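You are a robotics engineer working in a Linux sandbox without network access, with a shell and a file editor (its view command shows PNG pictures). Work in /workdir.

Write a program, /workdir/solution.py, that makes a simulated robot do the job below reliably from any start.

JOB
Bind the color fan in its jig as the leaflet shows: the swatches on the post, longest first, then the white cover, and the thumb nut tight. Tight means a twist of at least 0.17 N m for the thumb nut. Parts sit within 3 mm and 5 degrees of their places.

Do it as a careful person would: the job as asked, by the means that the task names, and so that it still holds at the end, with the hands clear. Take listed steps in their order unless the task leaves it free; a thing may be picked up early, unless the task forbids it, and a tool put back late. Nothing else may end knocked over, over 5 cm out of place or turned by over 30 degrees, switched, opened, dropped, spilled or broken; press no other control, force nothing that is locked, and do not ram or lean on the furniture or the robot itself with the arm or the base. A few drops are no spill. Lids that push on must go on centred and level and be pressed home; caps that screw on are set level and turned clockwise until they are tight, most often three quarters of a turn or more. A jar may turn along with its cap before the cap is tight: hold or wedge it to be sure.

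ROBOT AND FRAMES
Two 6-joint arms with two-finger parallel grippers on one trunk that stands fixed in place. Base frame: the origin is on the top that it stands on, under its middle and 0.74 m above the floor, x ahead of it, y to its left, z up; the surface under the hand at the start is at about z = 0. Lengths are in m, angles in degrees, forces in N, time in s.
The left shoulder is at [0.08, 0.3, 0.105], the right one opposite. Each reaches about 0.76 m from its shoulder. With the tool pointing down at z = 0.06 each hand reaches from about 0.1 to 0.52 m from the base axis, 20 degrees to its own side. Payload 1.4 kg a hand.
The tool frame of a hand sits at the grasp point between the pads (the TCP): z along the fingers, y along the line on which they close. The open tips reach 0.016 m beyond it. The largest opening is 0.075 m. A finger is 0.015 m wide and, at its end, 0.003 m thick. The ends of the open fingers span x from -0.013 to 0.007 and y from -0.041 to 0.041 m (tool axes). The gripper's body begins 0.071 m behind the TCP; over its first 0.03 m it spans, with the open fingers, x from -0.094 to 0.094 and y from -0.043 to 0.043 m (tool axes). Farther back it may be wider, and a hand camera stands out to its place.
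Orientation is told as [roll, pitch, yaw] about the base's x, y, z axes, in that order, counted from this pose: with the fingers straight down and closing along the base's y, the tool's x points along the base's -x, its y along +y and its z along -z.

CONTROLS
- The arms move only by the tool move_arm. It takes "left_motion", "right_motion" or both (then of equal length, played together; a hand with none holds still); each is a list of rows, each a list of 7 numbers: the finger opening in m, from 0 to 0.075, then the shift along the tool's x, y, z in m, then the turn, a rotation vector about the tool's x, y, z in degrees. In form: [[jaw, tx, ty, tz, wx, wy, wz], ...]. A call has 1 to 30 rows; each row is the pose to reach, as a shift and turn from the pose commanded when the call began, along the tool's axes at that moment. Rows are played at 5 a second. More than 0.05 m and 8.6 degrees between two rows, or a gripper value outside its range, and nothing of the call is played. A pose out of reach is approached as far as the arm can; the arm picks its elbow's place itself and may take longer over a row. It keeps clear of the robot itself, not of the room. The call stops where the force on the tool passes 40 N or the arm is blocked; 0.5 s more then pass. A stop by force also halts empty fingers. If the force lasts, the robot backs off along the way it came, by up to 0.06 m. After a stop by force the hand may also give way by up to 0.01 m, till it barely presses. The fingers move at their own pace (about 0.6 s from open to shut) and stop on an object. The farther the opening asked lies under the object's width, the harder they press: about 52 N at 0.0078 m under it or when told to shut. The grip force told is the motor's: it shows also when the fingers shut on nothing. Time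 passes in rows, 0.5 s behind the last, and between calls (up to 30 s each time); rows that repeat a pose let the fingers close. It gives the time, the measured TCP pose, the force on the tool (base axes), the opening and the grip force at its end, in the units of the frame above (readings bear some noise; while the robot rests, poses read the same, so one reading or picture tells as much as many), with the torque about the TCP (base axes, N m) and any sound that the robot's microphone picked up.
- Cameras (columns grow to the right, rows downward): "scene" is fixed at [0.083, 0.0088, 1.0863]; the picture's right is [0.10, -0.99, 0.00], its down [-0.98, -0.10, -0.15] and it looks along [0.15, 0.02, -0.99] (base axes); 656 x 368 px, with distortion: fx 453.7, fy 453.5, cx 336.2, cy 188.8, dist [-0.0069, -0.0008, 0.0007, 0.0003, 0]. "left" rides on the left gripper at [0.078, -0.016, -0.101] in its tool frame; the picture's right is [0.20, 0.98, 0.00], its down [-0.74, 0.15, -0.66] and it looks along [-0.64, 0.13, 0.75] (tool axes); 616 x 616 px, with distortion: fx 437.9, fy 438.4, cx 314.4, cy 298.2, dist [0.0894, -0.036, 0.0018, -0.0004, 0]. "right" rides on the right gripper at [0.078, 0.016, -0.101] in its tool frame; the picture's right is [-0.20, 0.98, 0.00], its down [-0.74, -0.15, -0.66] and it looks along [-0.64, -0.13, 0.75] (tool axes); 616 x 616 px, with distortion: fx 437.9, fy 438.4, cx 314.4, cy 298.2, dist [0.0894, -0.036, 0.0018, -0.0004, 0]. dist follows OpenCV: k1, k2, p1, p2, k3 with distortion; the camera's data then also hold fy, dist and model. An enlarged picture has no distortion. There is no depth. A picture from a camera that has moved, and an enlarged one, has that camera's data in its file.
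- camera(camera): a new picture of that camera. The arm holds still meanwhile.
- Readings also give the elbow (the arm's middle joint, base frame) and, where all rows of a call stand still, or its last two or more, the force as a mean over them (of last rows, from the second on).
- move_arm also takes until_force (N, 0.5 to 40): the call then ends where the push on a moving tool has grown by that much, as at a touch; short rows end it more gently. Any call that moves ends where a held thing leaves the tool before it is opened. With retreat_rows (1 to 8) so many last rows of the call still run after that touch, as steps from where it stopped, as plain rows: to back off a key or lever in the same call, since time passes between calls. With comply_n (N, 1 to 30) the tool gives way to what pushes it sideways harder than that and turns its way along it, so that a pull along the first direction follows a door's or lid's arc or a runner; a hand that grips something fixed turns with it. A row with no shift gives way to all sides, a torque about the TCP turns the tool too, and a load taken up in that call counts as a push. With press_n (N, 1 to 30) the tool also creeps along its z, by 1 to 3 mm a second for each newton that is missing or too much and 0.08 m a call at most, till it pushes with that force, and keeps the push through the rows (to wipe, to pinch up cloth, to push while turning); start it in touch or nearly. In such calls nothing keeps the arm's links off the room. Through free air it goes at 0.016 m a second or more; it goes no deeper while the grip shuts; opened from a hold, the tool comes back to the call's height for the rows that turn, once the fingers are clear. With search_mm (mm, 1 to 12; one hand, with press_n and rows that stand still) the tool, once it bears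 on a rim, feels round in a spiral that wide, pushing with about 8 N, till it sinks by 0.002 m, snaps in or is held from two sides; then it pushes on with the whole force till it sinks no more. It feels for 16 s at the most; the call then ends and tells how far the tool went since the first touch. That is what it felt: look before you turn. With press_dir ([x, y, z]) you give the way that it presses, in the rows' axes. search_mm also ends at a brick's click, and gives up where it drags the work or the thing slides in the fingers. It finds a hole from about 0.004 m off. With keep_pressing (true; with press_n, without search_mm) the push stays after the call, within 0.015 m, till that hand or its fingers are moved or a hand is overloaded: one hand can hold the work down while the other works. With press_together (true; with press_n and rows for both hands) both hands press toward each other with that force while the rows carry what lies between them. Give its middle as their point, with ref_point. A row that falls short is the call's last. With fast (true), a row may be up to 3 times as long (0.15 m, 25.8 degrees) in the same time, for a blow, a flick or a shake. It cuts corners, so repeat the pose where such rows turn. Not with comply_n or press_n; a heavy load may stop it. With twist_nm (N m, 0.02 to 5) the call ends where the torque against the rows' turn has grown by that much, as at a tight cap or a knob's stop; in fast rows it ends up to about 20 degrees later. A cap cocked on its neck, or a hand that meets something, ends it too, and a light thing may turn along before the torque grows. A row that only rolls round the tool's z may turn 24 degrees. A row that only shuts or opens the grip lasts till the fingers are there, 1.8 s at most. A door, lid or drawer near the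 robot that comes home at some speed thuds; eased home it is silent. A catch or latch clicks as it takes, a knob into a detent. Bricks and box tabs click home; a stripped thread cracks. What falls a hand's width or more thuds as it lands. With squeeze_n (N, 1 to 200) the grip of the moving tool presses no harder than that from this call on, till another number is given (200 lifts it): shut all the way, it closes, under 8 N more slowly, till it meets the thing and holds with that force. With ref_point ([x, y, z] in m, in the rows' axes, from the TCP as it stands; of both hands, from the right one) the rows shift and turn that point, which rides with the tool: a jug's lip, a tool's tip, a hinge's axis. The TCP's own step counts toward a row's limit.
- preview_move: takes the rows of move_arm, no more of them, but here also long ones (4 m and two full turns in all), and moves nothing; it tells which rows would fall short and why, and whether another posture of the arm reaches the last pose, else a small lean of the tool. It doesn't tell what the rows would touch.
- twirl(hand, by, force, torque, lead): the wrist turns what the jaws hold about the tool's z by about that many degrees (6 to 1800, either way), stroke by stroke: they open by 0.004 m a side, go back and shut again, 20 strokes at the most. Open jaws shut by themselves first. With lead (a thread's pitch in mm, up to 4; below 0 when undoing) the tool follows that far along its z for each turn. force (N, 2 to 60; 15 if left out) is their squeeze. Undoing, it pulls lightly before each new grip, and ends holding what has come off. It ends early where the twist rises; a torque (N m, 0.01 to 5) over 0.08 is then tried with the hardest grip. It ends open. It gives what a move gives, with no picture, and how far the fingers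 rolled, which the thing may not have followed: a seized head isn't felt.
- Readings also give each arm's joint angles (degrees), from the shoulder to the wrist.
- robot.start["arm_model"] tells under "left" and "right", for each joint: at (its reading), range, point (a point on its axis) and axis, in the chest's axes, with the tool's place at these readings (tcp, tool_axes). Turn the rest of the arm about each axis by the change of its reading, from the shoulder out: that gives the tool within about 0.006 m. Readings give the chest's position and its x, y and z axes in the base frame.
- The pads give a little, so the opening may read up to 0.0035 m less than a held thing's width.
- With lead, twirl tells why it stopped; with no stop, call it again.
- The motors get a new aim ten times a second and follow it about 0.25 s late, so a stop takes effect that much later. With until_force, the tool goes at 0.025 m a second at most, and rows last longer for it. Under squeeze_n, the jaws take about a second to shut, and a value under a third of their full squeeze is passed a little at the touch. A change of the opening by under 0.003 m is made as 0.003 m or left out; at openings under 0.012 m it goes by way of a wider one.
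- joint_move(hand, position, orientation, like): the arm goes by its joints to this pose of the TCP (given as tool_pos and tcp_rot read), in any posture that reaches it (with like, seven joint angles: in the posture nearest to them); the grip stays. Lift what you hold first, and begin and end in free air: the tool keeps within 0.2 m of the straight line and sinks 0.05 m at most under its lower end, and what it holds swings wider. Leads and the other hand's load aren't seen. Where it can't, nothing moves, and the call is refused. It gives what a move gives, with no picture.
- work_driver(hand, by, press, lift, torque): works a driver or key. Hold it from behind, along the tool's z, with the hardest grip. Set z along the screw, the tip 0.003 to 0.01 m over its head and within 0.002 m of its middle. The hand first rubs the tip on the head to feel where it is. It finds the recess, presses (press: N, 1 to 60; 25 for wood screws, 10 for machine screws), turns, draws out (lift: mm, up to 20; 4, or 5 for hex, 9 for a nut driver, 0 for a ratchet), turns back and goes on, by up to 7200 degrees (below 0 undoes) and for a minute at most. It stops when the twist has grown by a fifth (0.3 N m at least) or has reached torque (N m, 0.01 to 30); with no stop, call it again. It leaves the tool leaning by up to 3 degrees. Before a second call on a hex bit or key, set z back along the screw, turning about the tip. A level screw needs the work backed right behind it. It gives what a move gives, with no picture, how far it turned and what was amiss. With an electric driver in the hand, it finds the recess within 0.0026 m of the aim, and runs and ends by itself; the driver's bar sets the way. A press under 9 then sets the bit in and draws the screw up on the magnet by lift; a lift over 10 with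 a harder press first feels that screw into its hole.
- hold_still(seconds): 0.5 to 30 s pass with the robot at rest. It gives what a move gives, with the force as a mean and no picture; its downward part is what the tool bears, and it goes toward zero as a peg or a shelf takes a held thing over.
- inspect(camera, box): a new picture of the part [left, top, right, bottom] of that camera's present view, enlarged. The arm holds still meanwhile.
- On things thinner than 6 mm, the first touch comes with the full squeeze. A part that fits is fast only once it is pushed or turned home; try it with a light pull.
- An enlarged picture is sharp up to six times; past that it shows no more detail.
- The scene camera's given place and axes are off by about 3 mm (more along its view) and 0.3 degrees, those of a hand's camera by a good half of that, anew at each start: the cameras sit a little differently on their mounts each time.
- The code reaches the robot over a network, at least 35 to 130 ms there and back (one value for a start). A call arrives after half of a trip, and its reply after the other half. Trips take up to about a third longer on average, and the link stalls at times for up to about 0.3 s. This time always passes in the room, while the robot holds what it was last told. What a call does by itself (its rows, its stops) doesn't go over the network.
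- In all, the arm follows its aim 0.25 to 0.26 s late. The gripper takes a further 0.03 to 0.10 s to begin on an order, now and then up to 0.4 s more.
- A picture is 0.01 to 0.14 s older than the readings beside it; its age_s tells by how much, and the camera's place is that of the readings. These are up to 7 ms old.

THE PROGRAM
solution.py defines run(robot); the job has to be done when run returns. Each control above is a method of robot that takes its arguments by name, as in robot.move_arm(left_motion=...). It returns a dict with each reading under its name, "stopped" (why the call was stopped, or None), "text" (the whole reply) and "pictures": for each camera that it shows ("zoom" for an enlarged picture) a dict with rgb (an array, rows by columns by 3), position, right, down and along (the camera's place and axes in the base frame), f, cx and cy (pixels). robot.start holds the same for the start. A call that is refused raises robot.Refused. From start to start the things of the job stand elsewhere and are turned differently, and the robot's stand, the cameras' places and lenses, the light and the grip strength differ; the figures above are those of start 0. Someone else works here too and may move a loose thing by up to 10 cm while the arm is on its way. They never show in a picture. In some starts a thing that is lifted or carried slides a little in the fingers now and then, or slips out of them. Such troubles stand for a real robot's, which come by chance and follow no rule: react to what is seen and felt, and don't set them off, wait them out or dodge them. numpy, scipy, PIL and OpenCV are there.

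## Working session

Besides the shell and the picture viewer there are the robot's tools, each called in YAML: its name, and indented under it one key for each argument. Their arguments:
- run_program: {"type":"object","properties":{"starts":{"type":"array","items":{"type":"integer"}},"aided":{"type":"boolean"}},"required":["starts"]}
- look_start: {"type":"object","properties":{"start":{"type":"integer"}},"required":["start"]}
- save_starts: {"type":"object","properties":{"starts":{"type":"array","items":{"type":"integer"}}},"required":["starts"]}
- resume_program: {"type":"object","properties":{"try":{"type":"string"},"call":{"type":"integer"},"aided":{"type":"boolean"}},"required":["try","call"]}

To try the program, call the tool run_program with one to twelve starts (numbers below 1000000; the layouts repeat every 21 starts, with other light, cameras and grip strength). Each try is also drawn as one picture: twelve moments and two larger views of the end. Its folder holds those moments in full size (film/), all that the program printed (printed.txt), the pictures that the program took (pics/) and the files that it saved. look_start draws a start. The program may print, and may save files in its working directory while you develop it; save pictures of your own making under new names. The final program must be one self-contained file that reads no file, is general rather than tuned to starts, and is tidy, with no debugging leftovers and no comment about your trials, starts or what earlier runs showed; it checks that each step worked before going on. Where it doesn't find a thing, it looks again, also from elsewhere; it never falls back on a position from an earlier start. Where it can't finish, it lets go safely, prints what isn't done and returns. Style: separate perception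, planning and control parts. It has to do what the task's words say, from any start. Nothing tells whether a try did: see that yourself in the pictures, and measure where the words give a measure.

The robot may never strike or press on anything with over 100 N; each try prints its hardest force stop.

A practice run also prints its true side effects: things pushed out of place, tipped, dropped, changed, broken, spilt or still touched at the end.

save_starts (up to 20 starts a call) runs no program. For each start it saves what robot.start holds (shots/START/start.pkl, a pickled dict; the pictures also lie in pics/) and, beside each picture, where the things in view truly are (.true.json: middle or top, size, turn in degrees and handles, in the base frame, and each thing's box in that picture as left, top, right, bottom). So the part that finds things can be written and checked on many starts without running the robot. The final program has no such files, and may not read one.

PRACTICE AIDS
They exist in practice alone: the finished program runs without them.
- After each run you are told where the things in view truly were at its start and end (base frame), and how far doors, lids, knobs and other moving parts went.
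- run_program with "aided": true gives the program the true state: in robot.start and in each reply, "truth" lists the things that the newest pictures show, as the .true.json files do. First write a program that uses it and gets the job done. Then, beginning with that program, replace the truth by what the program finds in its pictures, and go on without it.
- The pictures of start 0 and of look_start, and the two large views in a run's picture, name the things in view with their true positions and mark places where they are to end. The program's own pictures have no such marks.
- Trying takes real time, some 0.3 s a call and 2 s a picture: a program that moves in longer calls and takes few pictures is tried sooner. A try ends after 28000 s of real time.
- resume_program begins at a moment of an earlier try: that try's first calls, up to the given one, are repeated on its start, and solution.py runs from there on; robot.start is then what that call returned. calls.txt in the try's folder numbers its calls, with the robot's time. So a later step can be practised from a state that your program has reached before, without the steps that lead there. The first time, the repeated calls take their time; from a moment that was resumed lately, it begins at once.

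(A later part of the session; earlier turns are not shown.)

```bash
cd /workdir; cat dev/p7_job.py dev/p3b_map.py
```

```text
# --------------------------------------------------------------------------------------
# Control: the job
# --------------------------------------------------------------------------------------

ATTEMPTS = 30
DABS = 0.0016 * np.array([(0, 0), (0, 0), (1, 0), (-1, 0), (0, 1), (0, -1), (0, 0), (1.8, 0), (-1.8, 0), (0, 0)])
OFF_POST = 0.0017   # a nut on the post lies farther off its place only when the fan is out of its pocket
ON_RIM = 0.0007     # and farther toward the labels only when the fan's far end lies on the pocket's rim
MOST_TURN = 3600    # the nut needs about six turns
SNUG = 0.12         # N m; at this twist the nut has come to bear
TIGHT = 0.24        # N m; the job asks for 0.17


class Impasse(Exception):
    """The job cannot go on."""


def part_way(seen, wanted, gain):
    """A pose at the wanted height that makes good only a share of the other differences."""
    pose = blend(seen, wanted, gain)
    pose[2, 3] = wanted[2, 3]
    return pose


class Job:
    def __init__(self, robot):
        self.robot = robot
        readings = {name: value for name, value in robot.start.items() if name != "pictures"}
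        self.hands = {side: Hand(robot, side, readings) for side in ("left", "right")}
        self.world = Map()
        self.planner = Planner(self.world, {side: hand.arm for side, hand in self.hands.items()})
        self.searches_left = 3  # that may come to nothing

    # Getting about

    def travel(self, hand, goal):
        for _ in range(3):
            route = self.planner.route(hand.side, hand.angles, goal, hand.spheres(), hand.part)
            if route is None:
                raise Trouble(f"there is no clear way for the {hand.side} arm")
            hand.swing(route)
            if hand.is_at(goal):
                return
        raise Trouble(f"the {hand.side} arm does not get where it is sent")

    def park(self, hand):
        if not hand.is_at(PARKED):
            self.travel(hand, PARKED)

    def park_both(self):
        for hand in self.hands.values():
            self.park(hand)

    def take_turn(self, side):
        """Give one hand the table."""
        for other in self.hands.values():
            if other.side != side:
                self.park(other)
        return self.hands[side]

    def rise(self, hand):
        """Straight up out of the things, then on to the height of the ways."""
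        height = carry(hand.pose, TIP * Z)[2]
        if height < POST_TOP:
            hand.glide(shift(z=0.015) @ hand.pose, 0.004)
        if height < HOVER - 0.008:
            hand.swing([self.planner.hover(hand.side, hand.pose)], 0.01)

    # Finding things

    def scene_picture(self, region=None):
        """A picture of the scene camera, or an enlarged region of its view, with the robot marked as hidden."""
        picture = Picture(self.robot.inspect(camera="scene", box=region)["pictures"]["zoom"] if region
                          else self.robot.camera(camera="scene")["pictures"]["scene"])
        picture.hide([MAST] + [body for hand in self.hands.values() for body in hand.arm.bodies(hand.angles)], 0.008)
        return picture

    def scene_pictures(self):
        """The scene camera's view of the table in enlarged pieces, then as a whole."""
        whole = self.scene_picture()
        return [self.scene_picture(region) for region in tiles_of(whole)] + [whole]

    def tour(self, postures):
        """Bring the hands into those of the postures that are clear, and yield the hand in each."""
        for side, posture in postures:
            hand = self.take_turn(side)
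            route = self.planner.route(side, hand.angles, posture, hand.spheres())
            if route and self.planner.is_roomy(side, posture, hand.spheres()):
                hand.swing(route)
                yield hand

    def survey(self):
        """The first look round, with the arms in as many postures as it takes to show the leaflet and the jig.

        The leaflet comes first, because its drawings look like the parts.
        """
        world, pictures = self.world, self.scene_pictures()
        self.park_both()
        tour = self.tour(SURVEY)
        while True:
            fresh = self.scene_pictures()
            pictures = fresh + pictures
            if world.leaflet is None:
                world.leaflet = measure_leaflet(fresh[-1])
            if world.leaflet is not None:
                world.read_overview(pictures)
            if world.jig is not None or not next(tour, None):
                return

    def search(self, name, found):
        """Look from above, then with each hand's camera, until `found()`."""
        while not found():
            if self.searches_left == 0:
                raise Impasse(f"the {name} is not found within reach")
            self.park_both()
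            self.world.read_overview(self.scene_pictures())
            tour = self.tour(SEARCH)
            while not found() and (hand := next(tour, None)):
                self.world.read_picture(hand.look())
            if not found():
                self.searches_left -= 1
                self.world.false_leads.clear()

    def calibrate(self, hand):
        """Learn from a look at the jig how the arm differs from its readings."""
        world = self.world
        hand.arm.forget()
        hand.calibrate_mount()
        for height in HOVER + np.array([0.02, 0.06, 0.0]):
            self.travel(hand, self.planner.jig_view(hand.side, height))
            fits = world.locate_jig(hand.look())
            pins = [fit.found.get("pin", 0) if fit else 0 for fit in fits]  # only they tell the ends apart
            if pins[1] > pins[0] and not world.stack:
                world.jig = world.jig @ END_FOR_END
                raise Trouble("the jig lies the other way round")
            if fits[0] and agreement(fits[0], "end", "pin") > 0.7 and (world.stack or pins[0] > pins[1] + 6):
                hand.learn(fits[0], world.jig)
                hand.calibrated = True
                return
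        if not world.stack and not any(other.calibrated for other in self.hands.values()):
            world.jig = None
        raise Trouble("the jig does not lie as it was seen")

    # Picking up and putting down

    def sight(self, hand, part, grasp):
        """Go over a part and find it anew. Tells whether it lies about where it was expected."""
        expected = self.world.loose[part]
        if abs(hand.jaw - opening_for(part)) > 0.001:
            hand.set_jaw(opening_for(part))
        self.travel(hand, self.planner.part_view(hand.side, expected @ grasp))
        picture = hand.look()
        fit = self.world.locate(picture, part)
        self.world.read_picture(picture)
        if fit is None:
            if self.world.loose[part] is expected:
                self.world.give_up_place(part)
            raise Trouble(f"the {part.name} is not where it was seen")
        if part is NUT:  # which side is up shows best in an enlargement
            fit = measure_nut(hand.look(region_round(picture, carry(fit.pose, middle_of(NUT)), 150)), fit.pose)
        seen = inverse(hand.pose) @ fit.pose
        if self.world.note_part(part, fit.pose):
            doubt = spread((0.02, 0.02, 0.0005), 3 if part is NUT else 0.3, 20)
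            hand.learn(fit, self.world.loose[part], in_axes_of(fit.pose, doubt))
        spin = yaw_of(inverse(fit.pose) @ expected) if part is NUT else 0
        self.world.note_part(part, hand.pose @ seen @ turn(Z, spin))
        way, angle = gap_between(expected, self.world.loose[part])
        return way < 0.015 and angle < 6

    def get_over(self, hand, part, plan):
        """Bring the open hand over a part, going after it if it has moved. Gives its pose as this hand sees it."""
        cost = self.planner.cost_of_taking(part, plan)
        on_post = self.world.is_on_post(part, self.world.loose[part])
        for _ in range(3):
            is_there = self.sight(hand, part, plan.grasp.pose)
            pose = self.world.loose[part]
            if self.planner.cost_of_taking(part, plan) > cost + 2 or self.world.is_on_post(part, pose) != on_post:
                break
            if is_there:
                return pose
        raise Trouble(f"the {part.name} has to be taken in another way")

    def follow(self, hand, part, pose):
        """Measure again a part that the hand is coming down on."""
        fit = track_part(hand.look(), part, pose, spread(0.003, 1, 1.5), (0.005, *FINE))
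        if fit is None:
            raise Trouble(f"the {part.name} is not where it was a moment ago")
        return fit.pose

    def approach(self, hand, part, pose, grasp):
        """Come down until the open fingers are just over their place on a part. Gives the part's pose."""
        hand.glide(shift(z=0.022) @ pose @ grasp)
        pose = self.follow(hand, part, pose)
        hand.nudge(part_way(hand.pose, shift(z=0.008) @ pose @ grasp, 0.8))
        return pose

    def grip(self, hand, part, pose, grasp):
        """From close by, bring the fingers to their place on a part and shut them."""
        def is_within(across, upward):
            miss = (hand.pose - pose @ grasp)[:3, 3]
            return (np.abs(miss) < (across, across, upward)).all()

        for _ in range(5):
            pose = self.follow(hand, part, pose)
            if is_within(0.002, 0.0015 if part is NUT else 0.001):
                break
            hand.nudge(part_way(hand.pose, pose @ grasp, 0.8))
        if not is_within(0.004, 0.003):
            raise Trouble(f"the hand does not get to the {part.name}")
        if abs(depth_of(part, grasp)) < 0.001 and pose[2, 3] < RAIL_TOP / 2:
            hand.nudge(shift(z=-0.0015) @ hand.pose)
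        held = inverse(hand.pose) @ pose
        hand.set_jaw(0)
        if not hand.holds(part):
            raise Trouble(f"the fingers missed the {part.name}")
        hand.part, hand.held = part, shift(y=-held[1, 3]) @ held

    def check_hold(self, hand, picture, anew=False):
        """See whether the part has slid in the fingers; if so, measure in an enlargement how it lies."""
        part, before = hand.part, hand.pose @ hand.held
        fit = track_part(picture, part, before, spread(0.002, 2, 1.5))
        if fit is None or not hand.holds(part):
            raise Trouble(f"the {part.name} is not seen in the fingers")
        if anew or has_moved(picture, before, fit.pose):
            middle = (carry(fit.pose, part.height * Z) + carry(hand.pose, TIP * Z)) / 2
            closer = hand.look(region_round(picture, middle, 210))
            doubt = fit.covariance + spread(0.001, 0.3, 0.3)
            fit = measure_part(closer, part, fit.pose, doubt, (0.0008, 0.0005, 0.0003))
            hand.held = inverse(hand.pose) @ fit.pose

    def set_down(self, hand, spot):
        part = hand.part
        goal = spot @ letting_go(part, inverse(hand.held))
        self.travel(hand, self.planner.hover(hand.side, goal))
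        hand.glide(shift(z=0.015) @ goal)
        hand.glide(shift(z=-0.003) @ goal, 0.003)
        hand.glide(hand.pose)
        self.world.loose[part] = at_rest(part, spot)
        hand.set_jaw(opening_for(part))

    def put_aside(self, hand):
        """Set down what a hand holds on the best spot to which there is a way, or else right under it."""
        def has_way(spot):
            goal = self.planner.hover(hand.side, spot @ letting_go(part, inverse(hand.held)))
            return self.planner.route(hand.side, hand.angles, goal, hand.spheres(), part)

        part, pose = hand.part, hand.pose @ hand.held
        spots = self.planner.spots_for(hand.side, part, hand.held, pose)
        self.set_down(hand, next(filter(has_way, spots), grounded(part, pose)))

    # Work at the post

    def view_jig(self, hand, jig):
        """The jig's pose as a hand that holds a part over it sees it."""
        picture = hand.look()
        self.check_hold(hand, picture)
        hidden = picture.covered_by([carry(inverse(hand.mount) @ hand.held, body_of(hand.part))], 0.001)
        for doubt, reaches in ((spread(0.0015, 0.7, 0.7), FINE), (spread(0.005, 2, 2), COARSE)):
            fit = measure_jig(picture, jig, doubt, self.world.stack, reaches, hidden)
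            if fit is not None:
                return fit.pose
        hand.calibrated = False
        raise Trouble("the jig is not seen under the hand")

    def thread_on(self, hand):
        """Bring the held part's hole over the post's tip and onto it. Gives the jig's pose as seen there."""
        part, jig = hand.part, self.world.jig
        tip = shift(z=POST_TOP)
        if part is NUT:  # the hand comes down turned for the first stroke
            tip = tip @ turn(Z, self.planner.nut_stroke(hand.side)[0] + yaw_of(NUT_GRASP @ hand.held))

        def toward(offset, gain):
            pose = part_way(hand.pose @ hand.held, jig @ shift(*offset) @ tip, gain)
            return pose @ inverse(hand.held)

        self.travel(hand, self.planner.hover(hand.side, jig @ tip @ inverse(hand.held)))
        for height, gain in ((0.011, 1.0), (0.004, 0.7), (-0.006, 0.6)):
            jig = self.view_jig(hand, jig)
            if not self.planner.suits_post(hand.side, part, hand.held):
                raise Trouble(f"the {part.name} lies badly in the fingers")
            hand.nudge(toward((0, 0, height), gain), 0.003 if height > 0 else 0.002)
        for x, y in DABS:
            if hand.height_over(jig) < entry_of(part):
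                return jig
            jig = self.view_jig(hand, jig)
            hand.dab(toward((x, y, -0.006), 0.75), 0.010)
        raise Trouble(f"the {part.name} does not go over the post")

    def lower(self, hand, jig):
        """Take a swatch down the post, past the step, and let go of it over its seat."""
        def toward(height):
            return part_way(hand.pose @ hand.held, jig @ shift(z=height), 0.6) @ inverse(hand.held)

        part = hand.part
        hand.nudge(toward(POST_STEP - 0.005), 0.002)
        for radius in (0.002, 0.003, 0.002, 0.003):
            if hand.height_over(jig) > POST_STEP - 0.0009:
                hand.dab(toward(POST_STEP - 0.005), 0.008)
            if hand.height_over(jig) > POST_STEP - 0.0009:
                hand.wriggle(toward(POST_STEP - 0.004), radius)
        release = part.seat + max(0.0, depth_of(part, inverse(hand.held)))
        if release + 0.002 < hand.height_over(jig) < POST_STEP - 0.0009:
            hand.nudge(toward(release))
        self.world.loose[part] = hand.pose @ hand.held
        hand.set_jaw(part.width + 0.012)

    def is_seated(self, hand, part, jig):
        picture = hand.look()
        fit = measure_jig(picture, jig, spread(0.003, 1, 1), self.world.stack + [part], (0.005, *FINE))
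        if fit is None:
            return False
        seat = fit.pose @ shift(z=part.seat)
        play = 0.003 if part is NUT else 0.0004
        fit = measure_part(picture, part, seat, spread((play, play, 0.003), 1.5, 2), (0.004, *FINE))
        x, y, z = carry(inverse(seat), fit.pose[:3, 3])
< truncated lines 316-377 >
...planner.choose(part)
        if plan is None:
            self.world.give_up_place(part)
            raise Trouble(f"the {part.name} lies where no hand can take it")
        try:
            self.carry_out(plan, part)
        except Trouble:
            self.planner.failures.append((part, plan))
            raise

    def carry_out(self, plan, part):
        hand = self.take_turn(plan.side)
        if not hand.calibrated:
            self.calibrate(hand)
        grasp = plan.grasp.pose
        pose = self.get_over(hand, part, plan)
        if not self.world.is_on_post(part, pose):
            self.grip(hand, part, self.approach(hand, part, pose, grasp), grasp)
            self.rise(hand)
            self.check_hold(hand, hand.look(), True)
            if plan.spot is None:
                self.bind(hand, self.thread_on(hand))
            else:
                self.set_down(hand, plan.spot)
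        elif part is not NUT and self.is_seated(hand, part, self.world.jig):
            self.world.add_to_stack(part)
        else:  # it hangs on the post; lifting it could take the whole fan out of the jig
            self.grip(hand, part, self.approach(hand, part, pose, grasp), grasp)
            self.bind(hand, self.view_jig(hand, self.world.jig))
        self.rise(hand)

    def free_hands(self):
        """Put down what a trouble has left in a hand, and bring both hands up."""
        for hand in self.hands.values():
            part = hand.part
            if part is not None:
                pose = hand.pose @ hand.held
                if self.world.is_on_post(part, pose):
                    self.world.loose[part] = pose
                elif hand.holds(part):
                    self.rise(hand)
                    self.put_aside(hand)
                else:
                    self.world.loose[part] = at_rest(part, pose)
            if hand.jaw == 0:
                hand.set_jaw(opening_for(COVER))
            self.rise(hand)

    def persist(self, step, is_done, attempts=ATTEMPTS):
        """Repeat a step, each time from empty hands, until it has had its effect. Tells whether it has."""
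        for _ in range(attempts):
            try:
                self.free_hands()
                step()
            except (Trouble, self.robot.Refused, ValueError, cv2.error) as trouble:  # or a picture allows no fit
                print(f"Trouble: {trouble}.")
            if is_done():
                return True
        return False

    def work(self):
        """Bind the parts in their order."""
        world = self.world
        self.persist(self.survey, lambda: world.leaflet is not None, 2)
        for part in PARTS:
            if not self.persist(functools.partial(self.try_part, part), lambda: part in world.stack):
                raise Impasse(f"the {part.name} does not get to its seat")

    def withdraw(self):
        self.persist(self.park_both, lambda: all(hand.jaw and hand.is_at(PARKED) for hand in self.hands.values()), 4)


def run(robot):
    job = Job(robot)
    try:
        job.work()
    except Impasse as impasse:
        print(f"Giving up: {impasse}.")
    finally:
        job.withdraw()
    missing = [part.name for part in PARTS if part not in job.world.stack]
    print(f"Not done: {', '.join(missing)}." if missing else "The fan is bound and its nut is tight.")
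# --------------------------------------------------------------------------------------
# Perception: measuring things
# --------------------------------------------------------------------------------------

ROUGH = (0.018, 0.012, 0.008, 0.005, 0.003, 0.002, 0.001, 0.001)
COARSE = (0.008, 0.005, 0.003, 0.002, 0.001, 0.001)
FINE = (0.003, 0.002, 0.001, 0.0007)


def tiles_of(picture):
    """Regions of the scene camera's picture that, enlarged, show the arms' reach at 0.8 px a millimetre."""
    size = np.array(picture.rgb.shape[1::-1])
    points = carry(inverse(picture.pose), box_corners((0.02, 0.75), (-0.75, 0.55), (0,)))
    pixels = np.clip(picture.pixels(points), 0, size)
    low, high = pixels.min(0), pixels.max(0)
    tile = size / np.clip(800 * points[:, 2].mean() / picture.focal[0], 1, 6)
    starts = [np.linspace(a, b - width, int(np.ceil((b - a) / width - 0.1))) if b - a > width else [max(0, b - width)]
              for a, b, width in zip(low, high, tile)]
    return [[int(u), int(v), int(u + tile[0]), int(v + tile[1])] for u, v in itertools.product(*starts)]


def measure_mount(picture, mount, gap):
    """The camera's true pose in the tool's frame, from an enlarged picture of the fingertips."""
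    fit = fit_outline(picture, fingertip_outline(gap), inverse(mount), spread(0.0015, 0.03, 0.03),
                      (0.004, 0.002, 0.001, 0.0005))
    return inverse(fit.pose) if agreement(fit) > 0.6 else mount


def measure_leaflet(picture):
    """The leaflet's pose from a picture of the scene camera; None if too little of it is seen."""
    guess = inverse(picture.pose) @ find_leaflet(picture)
    fits = [fit_outline(picture, leaflet_outline, guess @ shift(*offset), spread((0.02, 0.02, 0.001), 0.2, 3),
                        (0.025, 0.015, 0.008, 0.004))
            for offset in box_corners((0, -0.03, -0.06, 0.03), 0.04 * np.arange(-3, 4), (0,))]
    fit = max(fits, key=lambda fit: rating(fit, 0.3))
    pose = picture.pose @ fit.pose
    return flat((*pose[:2, 3], 0), yaw_of(pose)) if rating(fit, 0.3) > 25 else None


def measure_part(picture, part, guess, covariance, reaches=FINE, hidden=None):
    """Fit a part near a guess. Both poses are in the map's frame."""
    outline = part_outline(part, picture.table_colour)
    fit = fit_outline(picture, outline, inverse(picture.pose) @ guess, covariance, reaches, hidden=hidden)
    return fit._replace(pose=picture.pose @ fit.pose)


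def measure_nut(picture, guess):
    """Fit the nut near a guess, in whichever way it may lie there."""
    place, from_middle = shift(*carry(guess, middle_of(NUT))), shift(*-middle_of(NUT))
    turns = [(0, 0), (0, 180), *itertools.product(range(0, 360, 30), (50, 90))]
    poses = [guess] + [place @ turn(Z, yaw) @ turn(Y, lean) @ from_middle for yaw, lean in turns]
    fits = sorted((measure_part(picture, NUT, pose, spread(0.008, 8, 4), COARSE) for pose in poses), key=rating)[-4:]
    fits += [measure_part(picture, NUT, pose, spread(0.003, 4, 4), (0.0014, 0.001, 0.001, 0.0007))
             for pose in poses[:3] + [fit.pose for fit in fits]]
    return max(fits, key=rating)


def is_plain(picture, part, fit):
    """Whether the picture bears out a fit: the sides, an end or the hole, and the colour."""
    colour = colour_share(picture, part, inverse(picture.pose) @ fit.pose, picture.table_colour)
    if part is NUT:
        return agreement(fit) > 0.65 and colour > 0.6
    return agreement(fit, "side") > 0.55 and max(agreement(fit, "end"), agreement(fit, "hole")) > 0.5 and colour > 0.4


def track_part(picture, part, pose, doubt, reaches=FINE):
    """Fit a part where it is expected, or failing that a little way off. None if it is not seen there."""
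    fits = (measure_part(picture, part, pose, *search) for search in ((doubt, reaches), (spread(0.008, 8, 4), COARSE)))
    return next((fit for fit in fits if is_plain(picture, part, fit)), None)


def has_moved(picture, before, after):
    """Whether two poses of a part differ in what a picture tells well: across the view, and in their turn."""
    across = np.cross(unit(before[:3, 3] - picture.pose[:3, 3]), (after - before)[:3, 3])
    return np.linalg.norm(across) > 0.0006 or gap_between(before, after)[1] > 1.5


def region_round(picture, point, size):
    """A square region of the picture round a point of the map."""
    limit = np.array(picture.rgb.shape[1::-1]) - size
    corner = np.clip(picture.pixels(carry(inverse(picture.pose), point)) - size / 2, 0, limit).astype(int)
    return [*corner.tolist(), *(corner + size).tolist()]


def measure_jig(picture, guess, covariance, stack, reaches=FINE, hidden=None):
    """Fit the jig near a guess; None if too little of it is seen there."""
    bodies = [body_of(part) + part.seat * Z for part in stack]
    fits = []
    for along in reaches[0] * np.array([0, -1, 1, -2, 2]):
        fits.append(fit_outline(picture, jig_outline, inverse(picture.pose) @ guess @ shift(along),
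                                covariance, reaches, bodies, hidden))
        if agreement(fits[-1], "end", "pin") > 0.8:
            break
    fit = max(fits, key=lambda fit: agreement(fit, "end", "pin"))
    ends = sum(fit.expected.get(kind, 0) for kind in ("end", "pin"))
    if agreement(fit) < 0.6 or sum(fit.found.values()) < 25 or (ends > 15 and agreement(fit, "end", "pin") < 0.5):
        return None
    return fit._replace(pose=picture.pose @ fit.pose)


# --------------------------------------------------------------------------------------
# Perception: the map
# --------------------------------------------------------------------------------------

class Map:
    """Where the things were last seen."""

    def __init__(self):
        self.jig = self.leaflet = None
        self.loose = {}   # parts that are not on the post yet, with their poses
        self.rests = {}   # the poses in which swatches lay on the drying rests
        self.stack = []   # parts on the post
        self.false_leads = []  # parts with the places where they were sought in vain
        self.nut_height = POST_TOP  # the least that the nut has had on the post

    @property
    def nut_is_threaded(self):
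        return self.nut_height < NUT.seat + 0.004

    def is_on_post(self, part, pose):
        """Whether a part in this pose has the post in its hole."""
        if part is NUT and self.nut_is_threaded:
            return True
        x, y, z = carry(inverse(self.jig), pose[:3, 3])
        return np.hypot(x, y) < 0.006 and z < entry_of(part) and lean_of(pose) < 15

    def add_to_stack(self, part):
        self.stack.append(part)
        del self.loose[part]

    def give_up_place(self, part):
        self.false_leads.append((part, carry(self.loose.pop(part), middle_of(part))))

    def hide_leaflet(self, picture):
        if self.leaflet is not None:
            picture.hide([carry(self.leaflet, leaflet_body())], 0.01)

    def read_overview(self, pictures):
        """Take in pictures of the scene camera; where they overlap, the earlier ones count."""
        tables = [np.median([picture.table_colour for picture in pictures], 0)] * len(pictures)
        for picture in pictures:
            self.hide_leaflet(picture)
        self.read_view(TopView(pictures, tables, (0.3, 0, 0.015), 0.8, 0.0015))

    def read_picture(self, picture):
        """Take in a picture of a hand's camera."""
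        self.hide_leaflet(picture)
        eye, ray = picture.pose[:3, 3], picture.pose[:3, 2]
        centre = eye + ray * eye[2] / max(-ray[2], 0.7)
        self.read_view(TopView([picture], [picture.table_colour], (*centre[:2], 0.015), 0.3, 0.0015))

    def read_view(self, view):
        view.ignore(box_corners((-1, 0.03), (-1, 1), (0,)))  # behind the arms
        if self.jig is None:
            self.jig = find_jig(view)
        for part in PARTS:
            if part in self.stack:
                continue
            score, pose = self.match(view, part, [place for other, place in self.false_leads if other is part])
            if score > 0.6:
                self.loose[part] = shift(z=(0 if part is NUT else RAIL_TOP) - pose[2, 3]) @ pose
                if part is not NUT:
                    self.rests.setdefault(part, self.loose[part])

    def match(self, view, part, shunned=()):
        """find_part; the search for the nut leaves out the swatches whose colours are like brass."""
        if part is NUT:
            for swatch in (swatch for swatch in SWATCHES if swatch.colour in ("orange", "yellow")):
                pose, margin = (self.jig, 0.008) if swatch in self.stack else (self.loose.get(swatch), 0.022)
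                if pose is not None:
                    points, outward = rim_of(swatch)
                    view.ignore(carry(pose, points + margin * outward))
        return find_part(view, part, shunned)

    def locate_jig(self, picture):
        """Fit the jig round its mapped place, as it is mapped and end for end. Gives a Fit or None for each."""
        self.hide_leaflet(picture)
        middle = carry(self.jig, (np.mean(PLATE_X), 0, POCKET_TOP))
        found = find_jig(TopView([picture], [picture.table_colour], middle, 0.2, 0.0015))
        guesses = [self.jig]
        if found is not None:
            guesses.append(min(found, found @ END_FOR_END, key=lambda pose: gap_between(pose, self.jig)[1]))

        def best_fit(poses, doubt, reaches):
            fits = (measure_jig(picture, pose, doubt, self.stack, reaches) for pose in poses)
            return max(filter(None, fits), key=rating, default=None)

        def polished(fit):
            return fit and best_fit([fit.pose @ shift(x, 0, z) for x in (0, -0.003, 0.003) for z in (0, -0.003, 0.003)],
                                    spread(0.02, 5, 5), FINE)

        return [polished(best_fit([guess @ way for guess in guesses], spread(0.02, 5, 5), ROUGH))
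                for way in (np.eye(4), END_FOR_END)]

    def locate(self, picture, part):
        """Look for a part round its last place, lying at any height or leaning. Gives a Fit or None."""
        self.hide_leaflet(picture)
        last = self.loose[part]
        centre = carry(last, middle_of(part))

        def guesses():
            yield last
            for height in (last[2, 3], 0.0, 0.014, 0.028, 0.042):
                view = TopView([picture], [picture.table_colour], (*centre[:2], height + part.height), 0.18, 0.0012)
                yield self.match(view, part)[1]

        fits = []
        for pose in guesses():
            if pose is not None:
                fit = measure_nut(picture, pose) if part is NUT \
                    else measure_part(picture, part, pose, spread(0.008, 8, 4), COARSE)
                if is_plain(picture, part, fit):
                    fits.append(fit)
                    if agreement(fit) > 0.9 and agreement(fit, "hole") > 0.5:
                        break
        return max(fits, key=lambda fit: agreement(fit) - gap_between(fit.pose, at_rest(part, fit.pose))[1] / 200,
                   default=None)

    def note_part(self, part, pose):
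        """Keep a measured pose. Tells whether the part lies flat on the table or on a rest."""
        rest = at_rest(part, pose)
        height = ((pose - rest) @ shift(*middle_of(part)))[2, 3]
        support = RAIL_TOP if height > RAIL_TOP / 2 and part is not NUT else 0.0
        lies_flat = gap_between(pose, rest)[1] < (12 if part is NUT else 4) and -0.012 < height - support < 0.007 \
            and not self.is_on_post(part, pose)
        self.loose[part] = shift(z=support) @ rest if lies_flat else pose
        if lies_flat and support:
            self.rests[part] = self.loose[part]
        return lies_flat
```

```bash
cd /workdir; ls runs/046_start226 runs/046_start226/film; ls runs/046_start226/pics | head -60; cat dev/j3.py; cat dev/j5.py; grep -n "def leaflet_body" -A12 dev/p1b_shapes.py; grep -n "LEAFLET" dev/p1*.py
```

```text
runs/046_start226:
calls.log
calls.txt
film
film.png
log.txt
p0.png
p1.png
p10.png
p100.png
p101.png
p102.png
p103.png
p104.png
p105.png
p106.png
p107.png
p108.png
p109.png
p11.png
p110.png
p111.png
p112.png
p113.png
p114.png
p115.png
p116.png
p117.png
p118.png
p119.png
p12.png
p120.png
p121.png
p122.png
p123.png
p124.png
p125.png
p126.png
p127.png
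p128.png
p129.png
p13.png
p130.png
p131.png
p132.png
p133.png
p134.png
p135.png
p136.png
p137.png
p138.png
p139.png
p14.png
p140.png
p141.png
p142.png
p143.png
p144.png
p145.png
p146.png
p147.png
p148.png
p149.png
p15.png
p150.png
p151.png
p152.png
p153.png
p154.png
p155.png
p156.png
p157.png
p158.png
p159.png
p16.png
p160.png
p161.png
p162.png
p163.png
p164.png
p165.png
p166.png
p17.png
p18.png
p19.png
p2.png
p20.png
p21.png
p22.png
p23.png
p24.png
p25.png
p26.png
p27.png
p28.png
p29.png
p3.png
p30.png
p31.png
p32.png
p33.png
p34.png
p35.png
p36.png
p37.png
p38.png
p39.png
p4.png
p40.png
p41.png
p42.png
p43.png
p44.png
p45.png
p46.png
p47.png
p48.png
p49.png
p5.png
p50.png
p51.png
p52.png
p53.png
p54.png
p55.png
p56.png
p57.png
p58.png
p59.png
p6.png
p60.png
p61.png
p62.png
p63.png
p64.png
p65.png
p66.png
p67.png
p68.png
p69.png
p7.png
p70.png
p71.png
p72.png
p73.png
p74.png
p75.png
p76.png
p77.png
p78.png
p79.png
p8.png
p80.png
p81.png
p82.png
p83.png
p84.png
p85.png
p86.png
p87.png
p88.png
p89.png
p9.png
p90.png
p91.png
p92.png
p93.png
p94.png
p95.png
p96.png
p97.png
p98.png
p99.png
pics
pics.pkl
printed.txt
solution.py
states.pkl

runs/046_start226/film:
00_0s.png
01_27s.png
02_65s.png
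03_101s.png
04_147s.png
05_204s.png
06_283s.png
07_392s.png
08_561s.png
09_630s.png
10_742s.png
11_852s.png
000_left.json
000_left.png
000_right.json
000_right.png
000_scene.json
000_scene.png
001_scene.json
001_scene.png
002_zoom.json
002_zoom.png
003_zoom.json
003_zoom.png
004_zoom.json
004_zoom.png
005_zoom.json
005_zoom.png
009_scene.json
009_scene.png
010_zoom.json
010_zoom.png
011_zoom.json
011_zoom.png
012_zoom.json
012_zoom.png
013_zoom.json
013_zoom.png
014_zoom.json
014_zoom.png
018_right.json
018_right.png
022_right.json
022_right.png
024_right.json
024_right.png
026_right.json
026_right.png
029_right.json
029_right.png
033_right.json
033_right.png
034_zoom.json
034_zoom.png
037_right.json
037_right.png
039_right.json
039_right.png
041_right.json
041_right.png
044_right.json
044_right.png
058_right.json
058_right.png
063_scene.json
063_scene.png
064_zoom.json
064_zoom.png
065_zoom.json
065_zoom.png
066_zoom.json
066_zoom.png
for f in('p1_common','p1b_shapes','p2_fit','p3_outline','p3b_map','p4_arm','p5_plan','p6_hand','p7_job','dbg'): exec(open(f'/workdir/dev/{f}.py').read())
import time
src=open('/workdir/dev/trace.py').read(); exec(src[src.index('def _restore'):src.index('STATES={}')])
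class R: start=pickle.load(open('/workdir/shots/8/start.pkl','rb'))
j=Job(R); _restore(j,pickle.load(open('/workdir/runs/045_start218/states.pkl','rb'))[56]); h=j.hands['right']; P=j.planner
E=pickle.load(open('/workdir/runs/045_start218/pics.pkl','rb'))[-1]; part=SWATCHES[0]
q=np.radians([23.7, -2.9, 122.7, 73.1, 106.7, -50.9]); tool=h.arm.posture(q)[0][0]; held=E['held']; origin=j.world.loose[part]
pts=carry(held,body_of(part)); sph=np.vstack([hand_spheres(0.033),np.c_[pts,np.full(len(pts),0.002)]])
print({k.name:(v[:3,3]*1e3).round() for k,v in j.world.loose.items()})
def show(goal):
    t=time.time(); r=P.route('right',q,goal,sph,part); print('goal',np.degrees(goal).round(),'route',r and np.degrees(r).round().tolist(),'%.2fs'%(time.time()-t))
    if r is None:
        B=P.obstacles('right',part)
        for deg in (0,25):
            c=P.clearances('right',np.linspace(raised(q,deg),raised(goal,deg),60),sph,B).min(0); print('  ',deg,[(i,round(x*1e3),(inverse(B[i].inverse)[:3,3]*1e3).round().tolist()) for i,x in enumerate(c) if x<0.02])
show(P.hover('right',j.world.jig@shift(z=POST_TOP)@inverse(held)))
pose=tool@held; j.world.loose[part]=at_rest(part,pose)
spots=sorted(P.free_spots(part),key=lambda s:gap_between(s,pose)[0]); costs=P.costs('right',part,np.array(spots)@letting_go(part,inverse(held)))
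print(len(spots),(costs<2).sum(),np.isfinite(costs).sum())
for s in [s for s,c in zip(spots,costs) if c<2][:4]: print((s[:3,3]*1e3).round(),round(yaw_of(s))); show(P.hover('right',s@letting_go(part,inverse(held))))
exec(open('/workdir/dev/v.py').read().split("if __name__")[0]); import json
def scene(f):
    d=json.load(open(f[:-3]+'json')); d['rgb']=cv2.imread(f)[...,::-1]; return Picture(d)
for f in sorted(glob.glob(rundir('046_start226')+'/pics/*scene.png')):
    p=scene(f); p.hide([MAST],0.008); m=measure_leaflet(p); print(f[-13:],m is not None and ((m[:3,3]*1e3).round(),round(yaw_of(m))))
97:def leaflet_body():
98-    section = [(0, 0), LEAFLET_TOP, (LEAFLET_DEPTH, 0)]
99-    return np.array([(x, side * LEAFLET_WIDTH / 2, z) for x, z in section for side in (-1, 1)])
100-
101-
102-def gripper_bodies(gap):
103-    """Convex bodies, in the tool's frame, that cover the fingers and their slide."""
104-    bodies = [box_corners((-0.090, 0.008), np.linspace(-0.045, 0.045, 5), (-0.066, -0.080))]
105-    for side in (-1, 1):
106-        rings = [box_corners((x0, x1), side * (gap / 2 + np.array([0, thick])), (z,))
107-                 for z, x0, x1, thick in FINGER]
108-        bodies += [np.vstack(pair) for pair in zip(rings, rings[1:])]
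109-    return bodies
dev/p1b_shapes.py:34:LEAFLET_WIDTH, LEAFLET_TOP, LEAFLET_DEPTH = 0.42, (0.150, 0.265), 0.195
dev/p1b_shapes.py:98:    section = [(0, 0), LEAFLET_TOP, (LEAFLET_DEPTH, 0)]
dev/p1b_shapes.py:99:    return np.array([(x, side * LEAFLET_WIDTH / 2, z) for x, z in section for side in (-1, 1)])
```

```bash
cd /workdir; cat dev/p4_arm.py; sed -n 312,380p dev/p7_job.py
```

```text
# --------------------------------------------------------------------------------------
# Planning: the arm
# --------------------------------------------------------------------------------------

JOINTS = [0, 1, 3, 4, 5, 6]

# The robot keeps the axis of an arm's base out of these spheres round the hand: x, y, z, radius.
GUARD = np.array([(-0.020, 0, -0.055, 0.128), (0.060, 0, -0.040, 0.099)]
                 + [(x, y, z, 0.101) for x, z in ((-0.045, -0.07), (-0.04, -0.11)) for y in (-0.03, 0.03)]
                 + [(-0.010, y, -0.050, 0.096) for y in (-0.03, 0.03)])
SHOULDER_HEIGHT = 0.105
STRETCHED = 30  # with the elbow straighter than this, the joints' friction reads as a large force on the tool


class Arm:
    """Kinematics of one arm, and a running estimate of how it differs from its readings.

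    `errors` holds six joint offsets (radians), two factors for the sag under the arm's own
    weight, and the shift of the arm's base against the frame in which the things are mapped.
    """

    def __init__(self, model, chest):
        self.reference = np.radians(np.array(model["at"])[JOINTS])
        self.limits = np.radians(np.array(model["range"])[JOINTS])
        self.limits[2, 0] = np.radians(STRETCHED)
        self.points = np.array(model["point"])[JOINTS] + chest
        self.axes = unit(np.array(model["axis"])[JOINTS])
        self.tool = frame(Rotation.from_matrix(np.array(model["tool_axes"]).T).as_matrix(),
                          np.array(model["tcp"]) + chest)
        self.base = self.points[0] * [1, 1, 0]
        self.forget()

    def forget(self):
        """Go back to what is known of such an arm before it has been watched."""
        self.errors = np.r_[np.radians([0, -0.8, 0, -0.8, 0, 0, 0.1, 0.5]), 0, 0, 0]
        self.doubt = np.diag(np.r_[np.radians([1, 1, 1.2, 2, 2.5, 3, 0.05, 0.3]),
                                   0.007, 0.007, 0.002] ** 2)

    def chain(self, angles):
        """Tool poses, joint points and joint axes for rows of joint angles."""
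        angles = np.atleast_2d(angles)
        pose = np.tile(np.eye(4), (len(angles), 1, 1))
        points, axes = np.zeros((2, len(angles), 6, 3))
        for j, (point, axis) in enumerate(zip(self.points, self.axes)):
            axes[:, j] = pose[:, :3, :3] @ axis
            points[:, j] = pose[:, :3, :3] @ point + pose[:, :3, 3]
            joint = np.tile(np.eye(4), (len(angles), 1, 1))
            turned = np.outer(angles[:, j] - self.reference[j], axis)
            joint[:, :3, :3] = Rotation.from_rotvec(turned).as_matrix()
            joint[:, :3, 3] = point - joint[:, :3, :3] @ point
            pose = pose @ joint
        return pose @ self.tool, points, axes

    def bend(self, angles, errors):
        """By how much the links are turned further than the motors read."""
        tool, points, axes = self.chain(angles)
        gripper = tool[:, :3, 3] - 0.11 * tool[:, :3, 2]
        hand = [(4.4, points[:, 4]), (8.8, gripper)]
        links = [(11.8, points[:, 1:3].mean(1)), (9.8, points[:, 2:4].mean(1))]
        bend = np.tile(errors[:6], (len(tool), 1))
        for j, factor, weights in ((1, errors[6], links + hand), (3, errors[7], hand)):
            torque = sum(np.cross(at - points[:, j], -newtons * Z) for newtons, at in weights)
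            bend[:, j] += factor * np.sum(torque * axes[:, j], 1)
        return bend

    def posture(self, angles, errors=None):
        """True tool poses and joint points for rows of motor angles."""
        errors = self.errors if errors is None else errors
        tool, points, _ = self.chain(np.atleast_2d(angles) + self.bend(angles, errors))
        return shift(*errors[8:]) @ tool, points + errors[8:]

    def true_pose(self, angles, read, errors=None):
        return self.posture(angles, errors)[0][0] @ inverse(self.chain(angles)[0][0]) @ read

    def bodies(self, angles):
        """Convex bodies, in the map's frame, that cover the arm."""
        tool, points = self.posture(angles)
        cube = 0.042 * box_corners((-1, 1), (-1, 1), (-1, 1))
        links = [np.vstack([a + cube, b + cube]) for a, b in zip(points[0], points[0, 1:])]
        hand = [box_corners((-0.10, 0.012), (-0.07, 0.07), (-0.17, TIP)),
                box_corners((0, 0.105), (-0.035, 0.035), (-0.13, -0.09))]
        return links + [carry(tool[0], body) for body in hand]

    def solve(self, poses):
        """Motor angles for true tool poses, and the room to the nearest joint limit in degrees."""
        goals = shift(*-self.errors[8:]) @ np.array(poses).reshape(-1, 4, 4)
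        angles = self.first_guess(goals)
        for _ in range(14):
            tool, points, axes = self.chain(angles)
            twist = Rotation.from_matrix(goals[:, :3, :3] @ tool[:, :3, :3].transpose(0, 2, 1))
            miss = np.c_[goals[:, :3, 3] - tool[:, :3, 3], 0.2 * twist.as_rotvec()]
            rates = np.concatenate([np.cross(axes, tool[:, None, :3, 3] - points), 0.2 * axes], 2)
            step = np.linalg.solve(rates @ rates.transpose(0, 2, 1) + 1e-5 * np.eye(6),
                                   rates @ miss[..., None])[..., 0]
            angles += step * 0.5 / np.maximum(np.abs(step).max(1, keepdims=True), 0.5)
        angles[:, 5] = np.radians(wrap(np.degrees(angles[:, 5])))
        angles -= self.bend(angles, self.errors)
        room = np.degrees(np.minimum(angles - self.limits[:, 0], self.limits[:, 1] - angles).min(1))
        return angles, np.where(np.linalg.norm(miss, axis=1) < 3e-4, room, -90.0)

    def leeway(self, angles):
        """For rows of motor angles, how far the hand is from where the robot would stop it short of the base."""
        tools = self.chain(angles)[0]
        centres = GUARD[:, :3] @ tools[:, :3, :3].transpose(0, 2, 1) + tools[:, None, :3, 3] - self.base
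        centres[..., 2] = np.maximum(centres[..., 2] - SHOULDER_HEIGHT, 0)
        return (np.linalg.norm(centres, axis=2) - GUARD[:, 3]).min(1)

    def first_guess(self, goals):
        wrist = goals[:, :3, 3] - 0.166 * goals[:, :3, 2] - self.base
        bearing = np.arctan2(wrist[:, 1], wrist[:, 0])
        roll = np.arctan2(-goals[:, 1, 0], -goals[:, 0, 0]) - bearing
        angles = np.tile(np.radians([0.0, 20, 85, 65, 90, 0]), (len(goals), 1))
        angles[:, 0] = bearing * np.sign(self.axes[0, 2])
        angles[:, 5] = np.radians(wrap(np.degrees(roll))) * -np.sign(self.axes[0, 2])
        return angles

    def learn(self, angles, read, thing_in_tool, thing, covariance):
        """Refine `errors` from the sight of a thing whose pose is known within `covariance`."""
        def miss(errors):
            return to_step(inverse(thing) @ self.true_pose(angles, read, errors) @ thing_in_tool)

        now = miss(self.errors)
        slopes = np.array([miss(self.errors + 1e-5 * s) - now for s in np.eye(11)]).T / 1e-5
        total = slopes @ self.doubt @ slopes.T + covariance + spread(0.0012, 0.35, 0.35)
        if now @ np.linalg.solve(total, now) > 60:
            return
        gain = self.doubt @ slopes.T @ np.linalg.inv(total)
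        self.errors = self.errors - gain @ now
        self.doubt = self.doubt - gain @ slopes @ self.doubt


        seat = fit.pose @ shift(z=part.seat)
        play = 0.003 if part is NUT else 0.0004
        fit = measure_part(picture, part, seat, spread((play, play, 0.003), 1.5, 2), (0.004, *FINE))
        x, y, z = carry(inverse(seat), fit.pose[:3, 3])
        along, across, upward = (ON_RIM, OFF_POST, 0.0022) if part is NUT else (0.003, 0.003, 0.004)
        return is_plain(picture, part, fit) and gap_between(seat, fit.pose)[1] < 3.5 \
            and x < along and np.hypot(x, y) < across and abs(z) < upward

    def bind(self, hand, jig):
        """Finish with a held part that has the post in its hole."""
        part = hand.part
        if part is NUT:
            self.tighten(hand, jig)
        else:
            self.lower(hand, jig)
        hand.glide(shift(z=ABOVE_POST - carry(hand.pose, TIP * Z)[2]) @ hand.pose)
        if not self.is_seated(hand, part, jig):
            raise Trouble(f"the {part.name} is not seen on its seat")
        self.world.add_to_stack(part)

    def settle_fan(self, hand, jig):
        """With the nut in hand, work the fan back into its pocket if it has ridden up. Gives the jig's pose."""
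        world = self.world
        for count, radius in enumerate((0.004, 0.006, 0.005) * 3):
            jig = self.view_jig(hand, jig)
            nut = (hand.pose @ hand.held)[:3, 3]
            x, y, z = carry(inverse(jig), nut)
            if x > ON_RIM and world.nut_is_threaded and count < 2:
                hand.shove(-jig[:3, 0])
                hand.set_jaw(opening_for(NUT))  # so that the far end can drop
                self.grip(hand, NUT, flat(nut, yaw_of(hand.pose @ inverse(NUT_GRASP))), NUT_GRASP)
            elif np.hypot(x, y) < OFF_POST and z < world.nut_height + 0.002:
                world.nut_height = min(world.nut_height, z)
                return jig
            else:
                hand.dab(shift(*(carry(jig, (x / 4, y / 4, z - 0.006)) - nut)) @ hand.pose, 0.008)
                hand.wriggle(shift(z=-0.006) @ hand.pose, radius)
                hand.ease()
        raise Trouble("the fan does not lie in its pocket")

    def tighten(self, hand, jig):
        """Screw the nut down stroke by stroke until it bears on the cover, then pull it tight."""
        first, angle = self.planner.nut_stroke(hand.side)
        hand.ease()
        snug = False
        for _ in range(MOST_TURN // angle):
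            jig = self.settle_fan(hand, jig)
            nut = self.world.loose[NUT] = flat((hand.pose @ hand.held)[:3, 3], yaw_of(jig) + first)
            if not snug or hand.height_over(jig) > NUT.seat + 0.002:
                snug = hand.screw(angle, SNUG)
            elif hand.strain(min(angle, 120), TIGHT + 0.08) > TIGHT:
                return
            else:
                snug = False
            self.grip(hand, NUT, nut, NUT_GRASP)
        raise Trouble("the thumb nut does not get tight")

    # The order of things

    def try_part(self, part):
        """One go at bringing a part to its seat, or to a better place to take it from."""
        self.search("jig", lambda: self.world.jig is not None)
        if part is NUT and self.world.nut_is_threaded:
            self.world.loose[NUT] = self.world.jig @ shift(z=self.world.nut_height)
        self.search(part.name, lambda: part in self.world.loose)
        plan = self.planner.choose(part)
        if plan is None:
            self.world.give_up_place(part)
            raise Trouble(f"the {part.name} lies where no hand can take it")
```

```bash
cd /workdir; python - <<'E'
import cv2,numpy as np
r='runs/046_start226/'
ims=[cv2.imread(r+f) for f in ('film/02_65s.png','film/03_101s.png','film/04_147s.png')]
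print([i.shape for i in ims])
hs=[cv2.imread(r+f) for f in ('p12.png','p13.png','p14.png','p15.png','p16.png','p17.png')]
a=np.hstack([cv2.resize(i,(600,int(600*i.shape[0]/i.shape[1]))) for i in ims])
b=np.hstack([cv2.resize(i,(300,300)) for i in hs])
cv2.imwrite('m.png',np.vstack([a,b]))
E
ls runs/046_start226/pics | sed -n 60,110p | grep png | tr '\n' ' '; sed -n 60,90p runs/046_start226/calls.txt | cut -c1-150
```

```text
[(400, 640, 3), (400, 640, 3), (400, 640, 3)]
066_zoom.png 067_zoom.png 071_left.png 074_left.png 076_left.png 077_zoom.png 080_left.png 084_left.png 086_left.png 088_left.png 091_left.png 093_left.png 095_left.png 097_left.png 103_left.png 104_zoom.png 106_left.png 107_zoom.png 110_left.png 112_left.png 114_left.png 116_left.png 119_left.png 129_left.png 134_left.png 136_left.png 60 92.7 s camera
61 95.6 s move_arm
62 95.6 s camera
63 96.5 s inspect
64 101.5 s move_arm
65 101.5 s camera
66 106.2 s move_arm
67 109.2 s move_arm
68 109.2 s camera
69 111.8 s move_arm
70 111.8 s camera
71 113.5 s move_arm
72 113.5 s camera
73 115.2 s move_arm
74 115.3 s camera
75 116.2 s move_arm
76 116.2 s camera
77 117.1 s move_arm
78 117.2 s camera
79 118.0 s move_arm
80 118.1 s camera
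81 118.9 s move_arm
82 120.3 s move_arm
83 121.7 s move_arm
84 123.3 s move_arm
85 123.3 s camera
86 123.5 s inspect
87 126.5 s move_arm
88 126.6 s camera
89 126.7 s inspect
90 128.7 s move_arm
```

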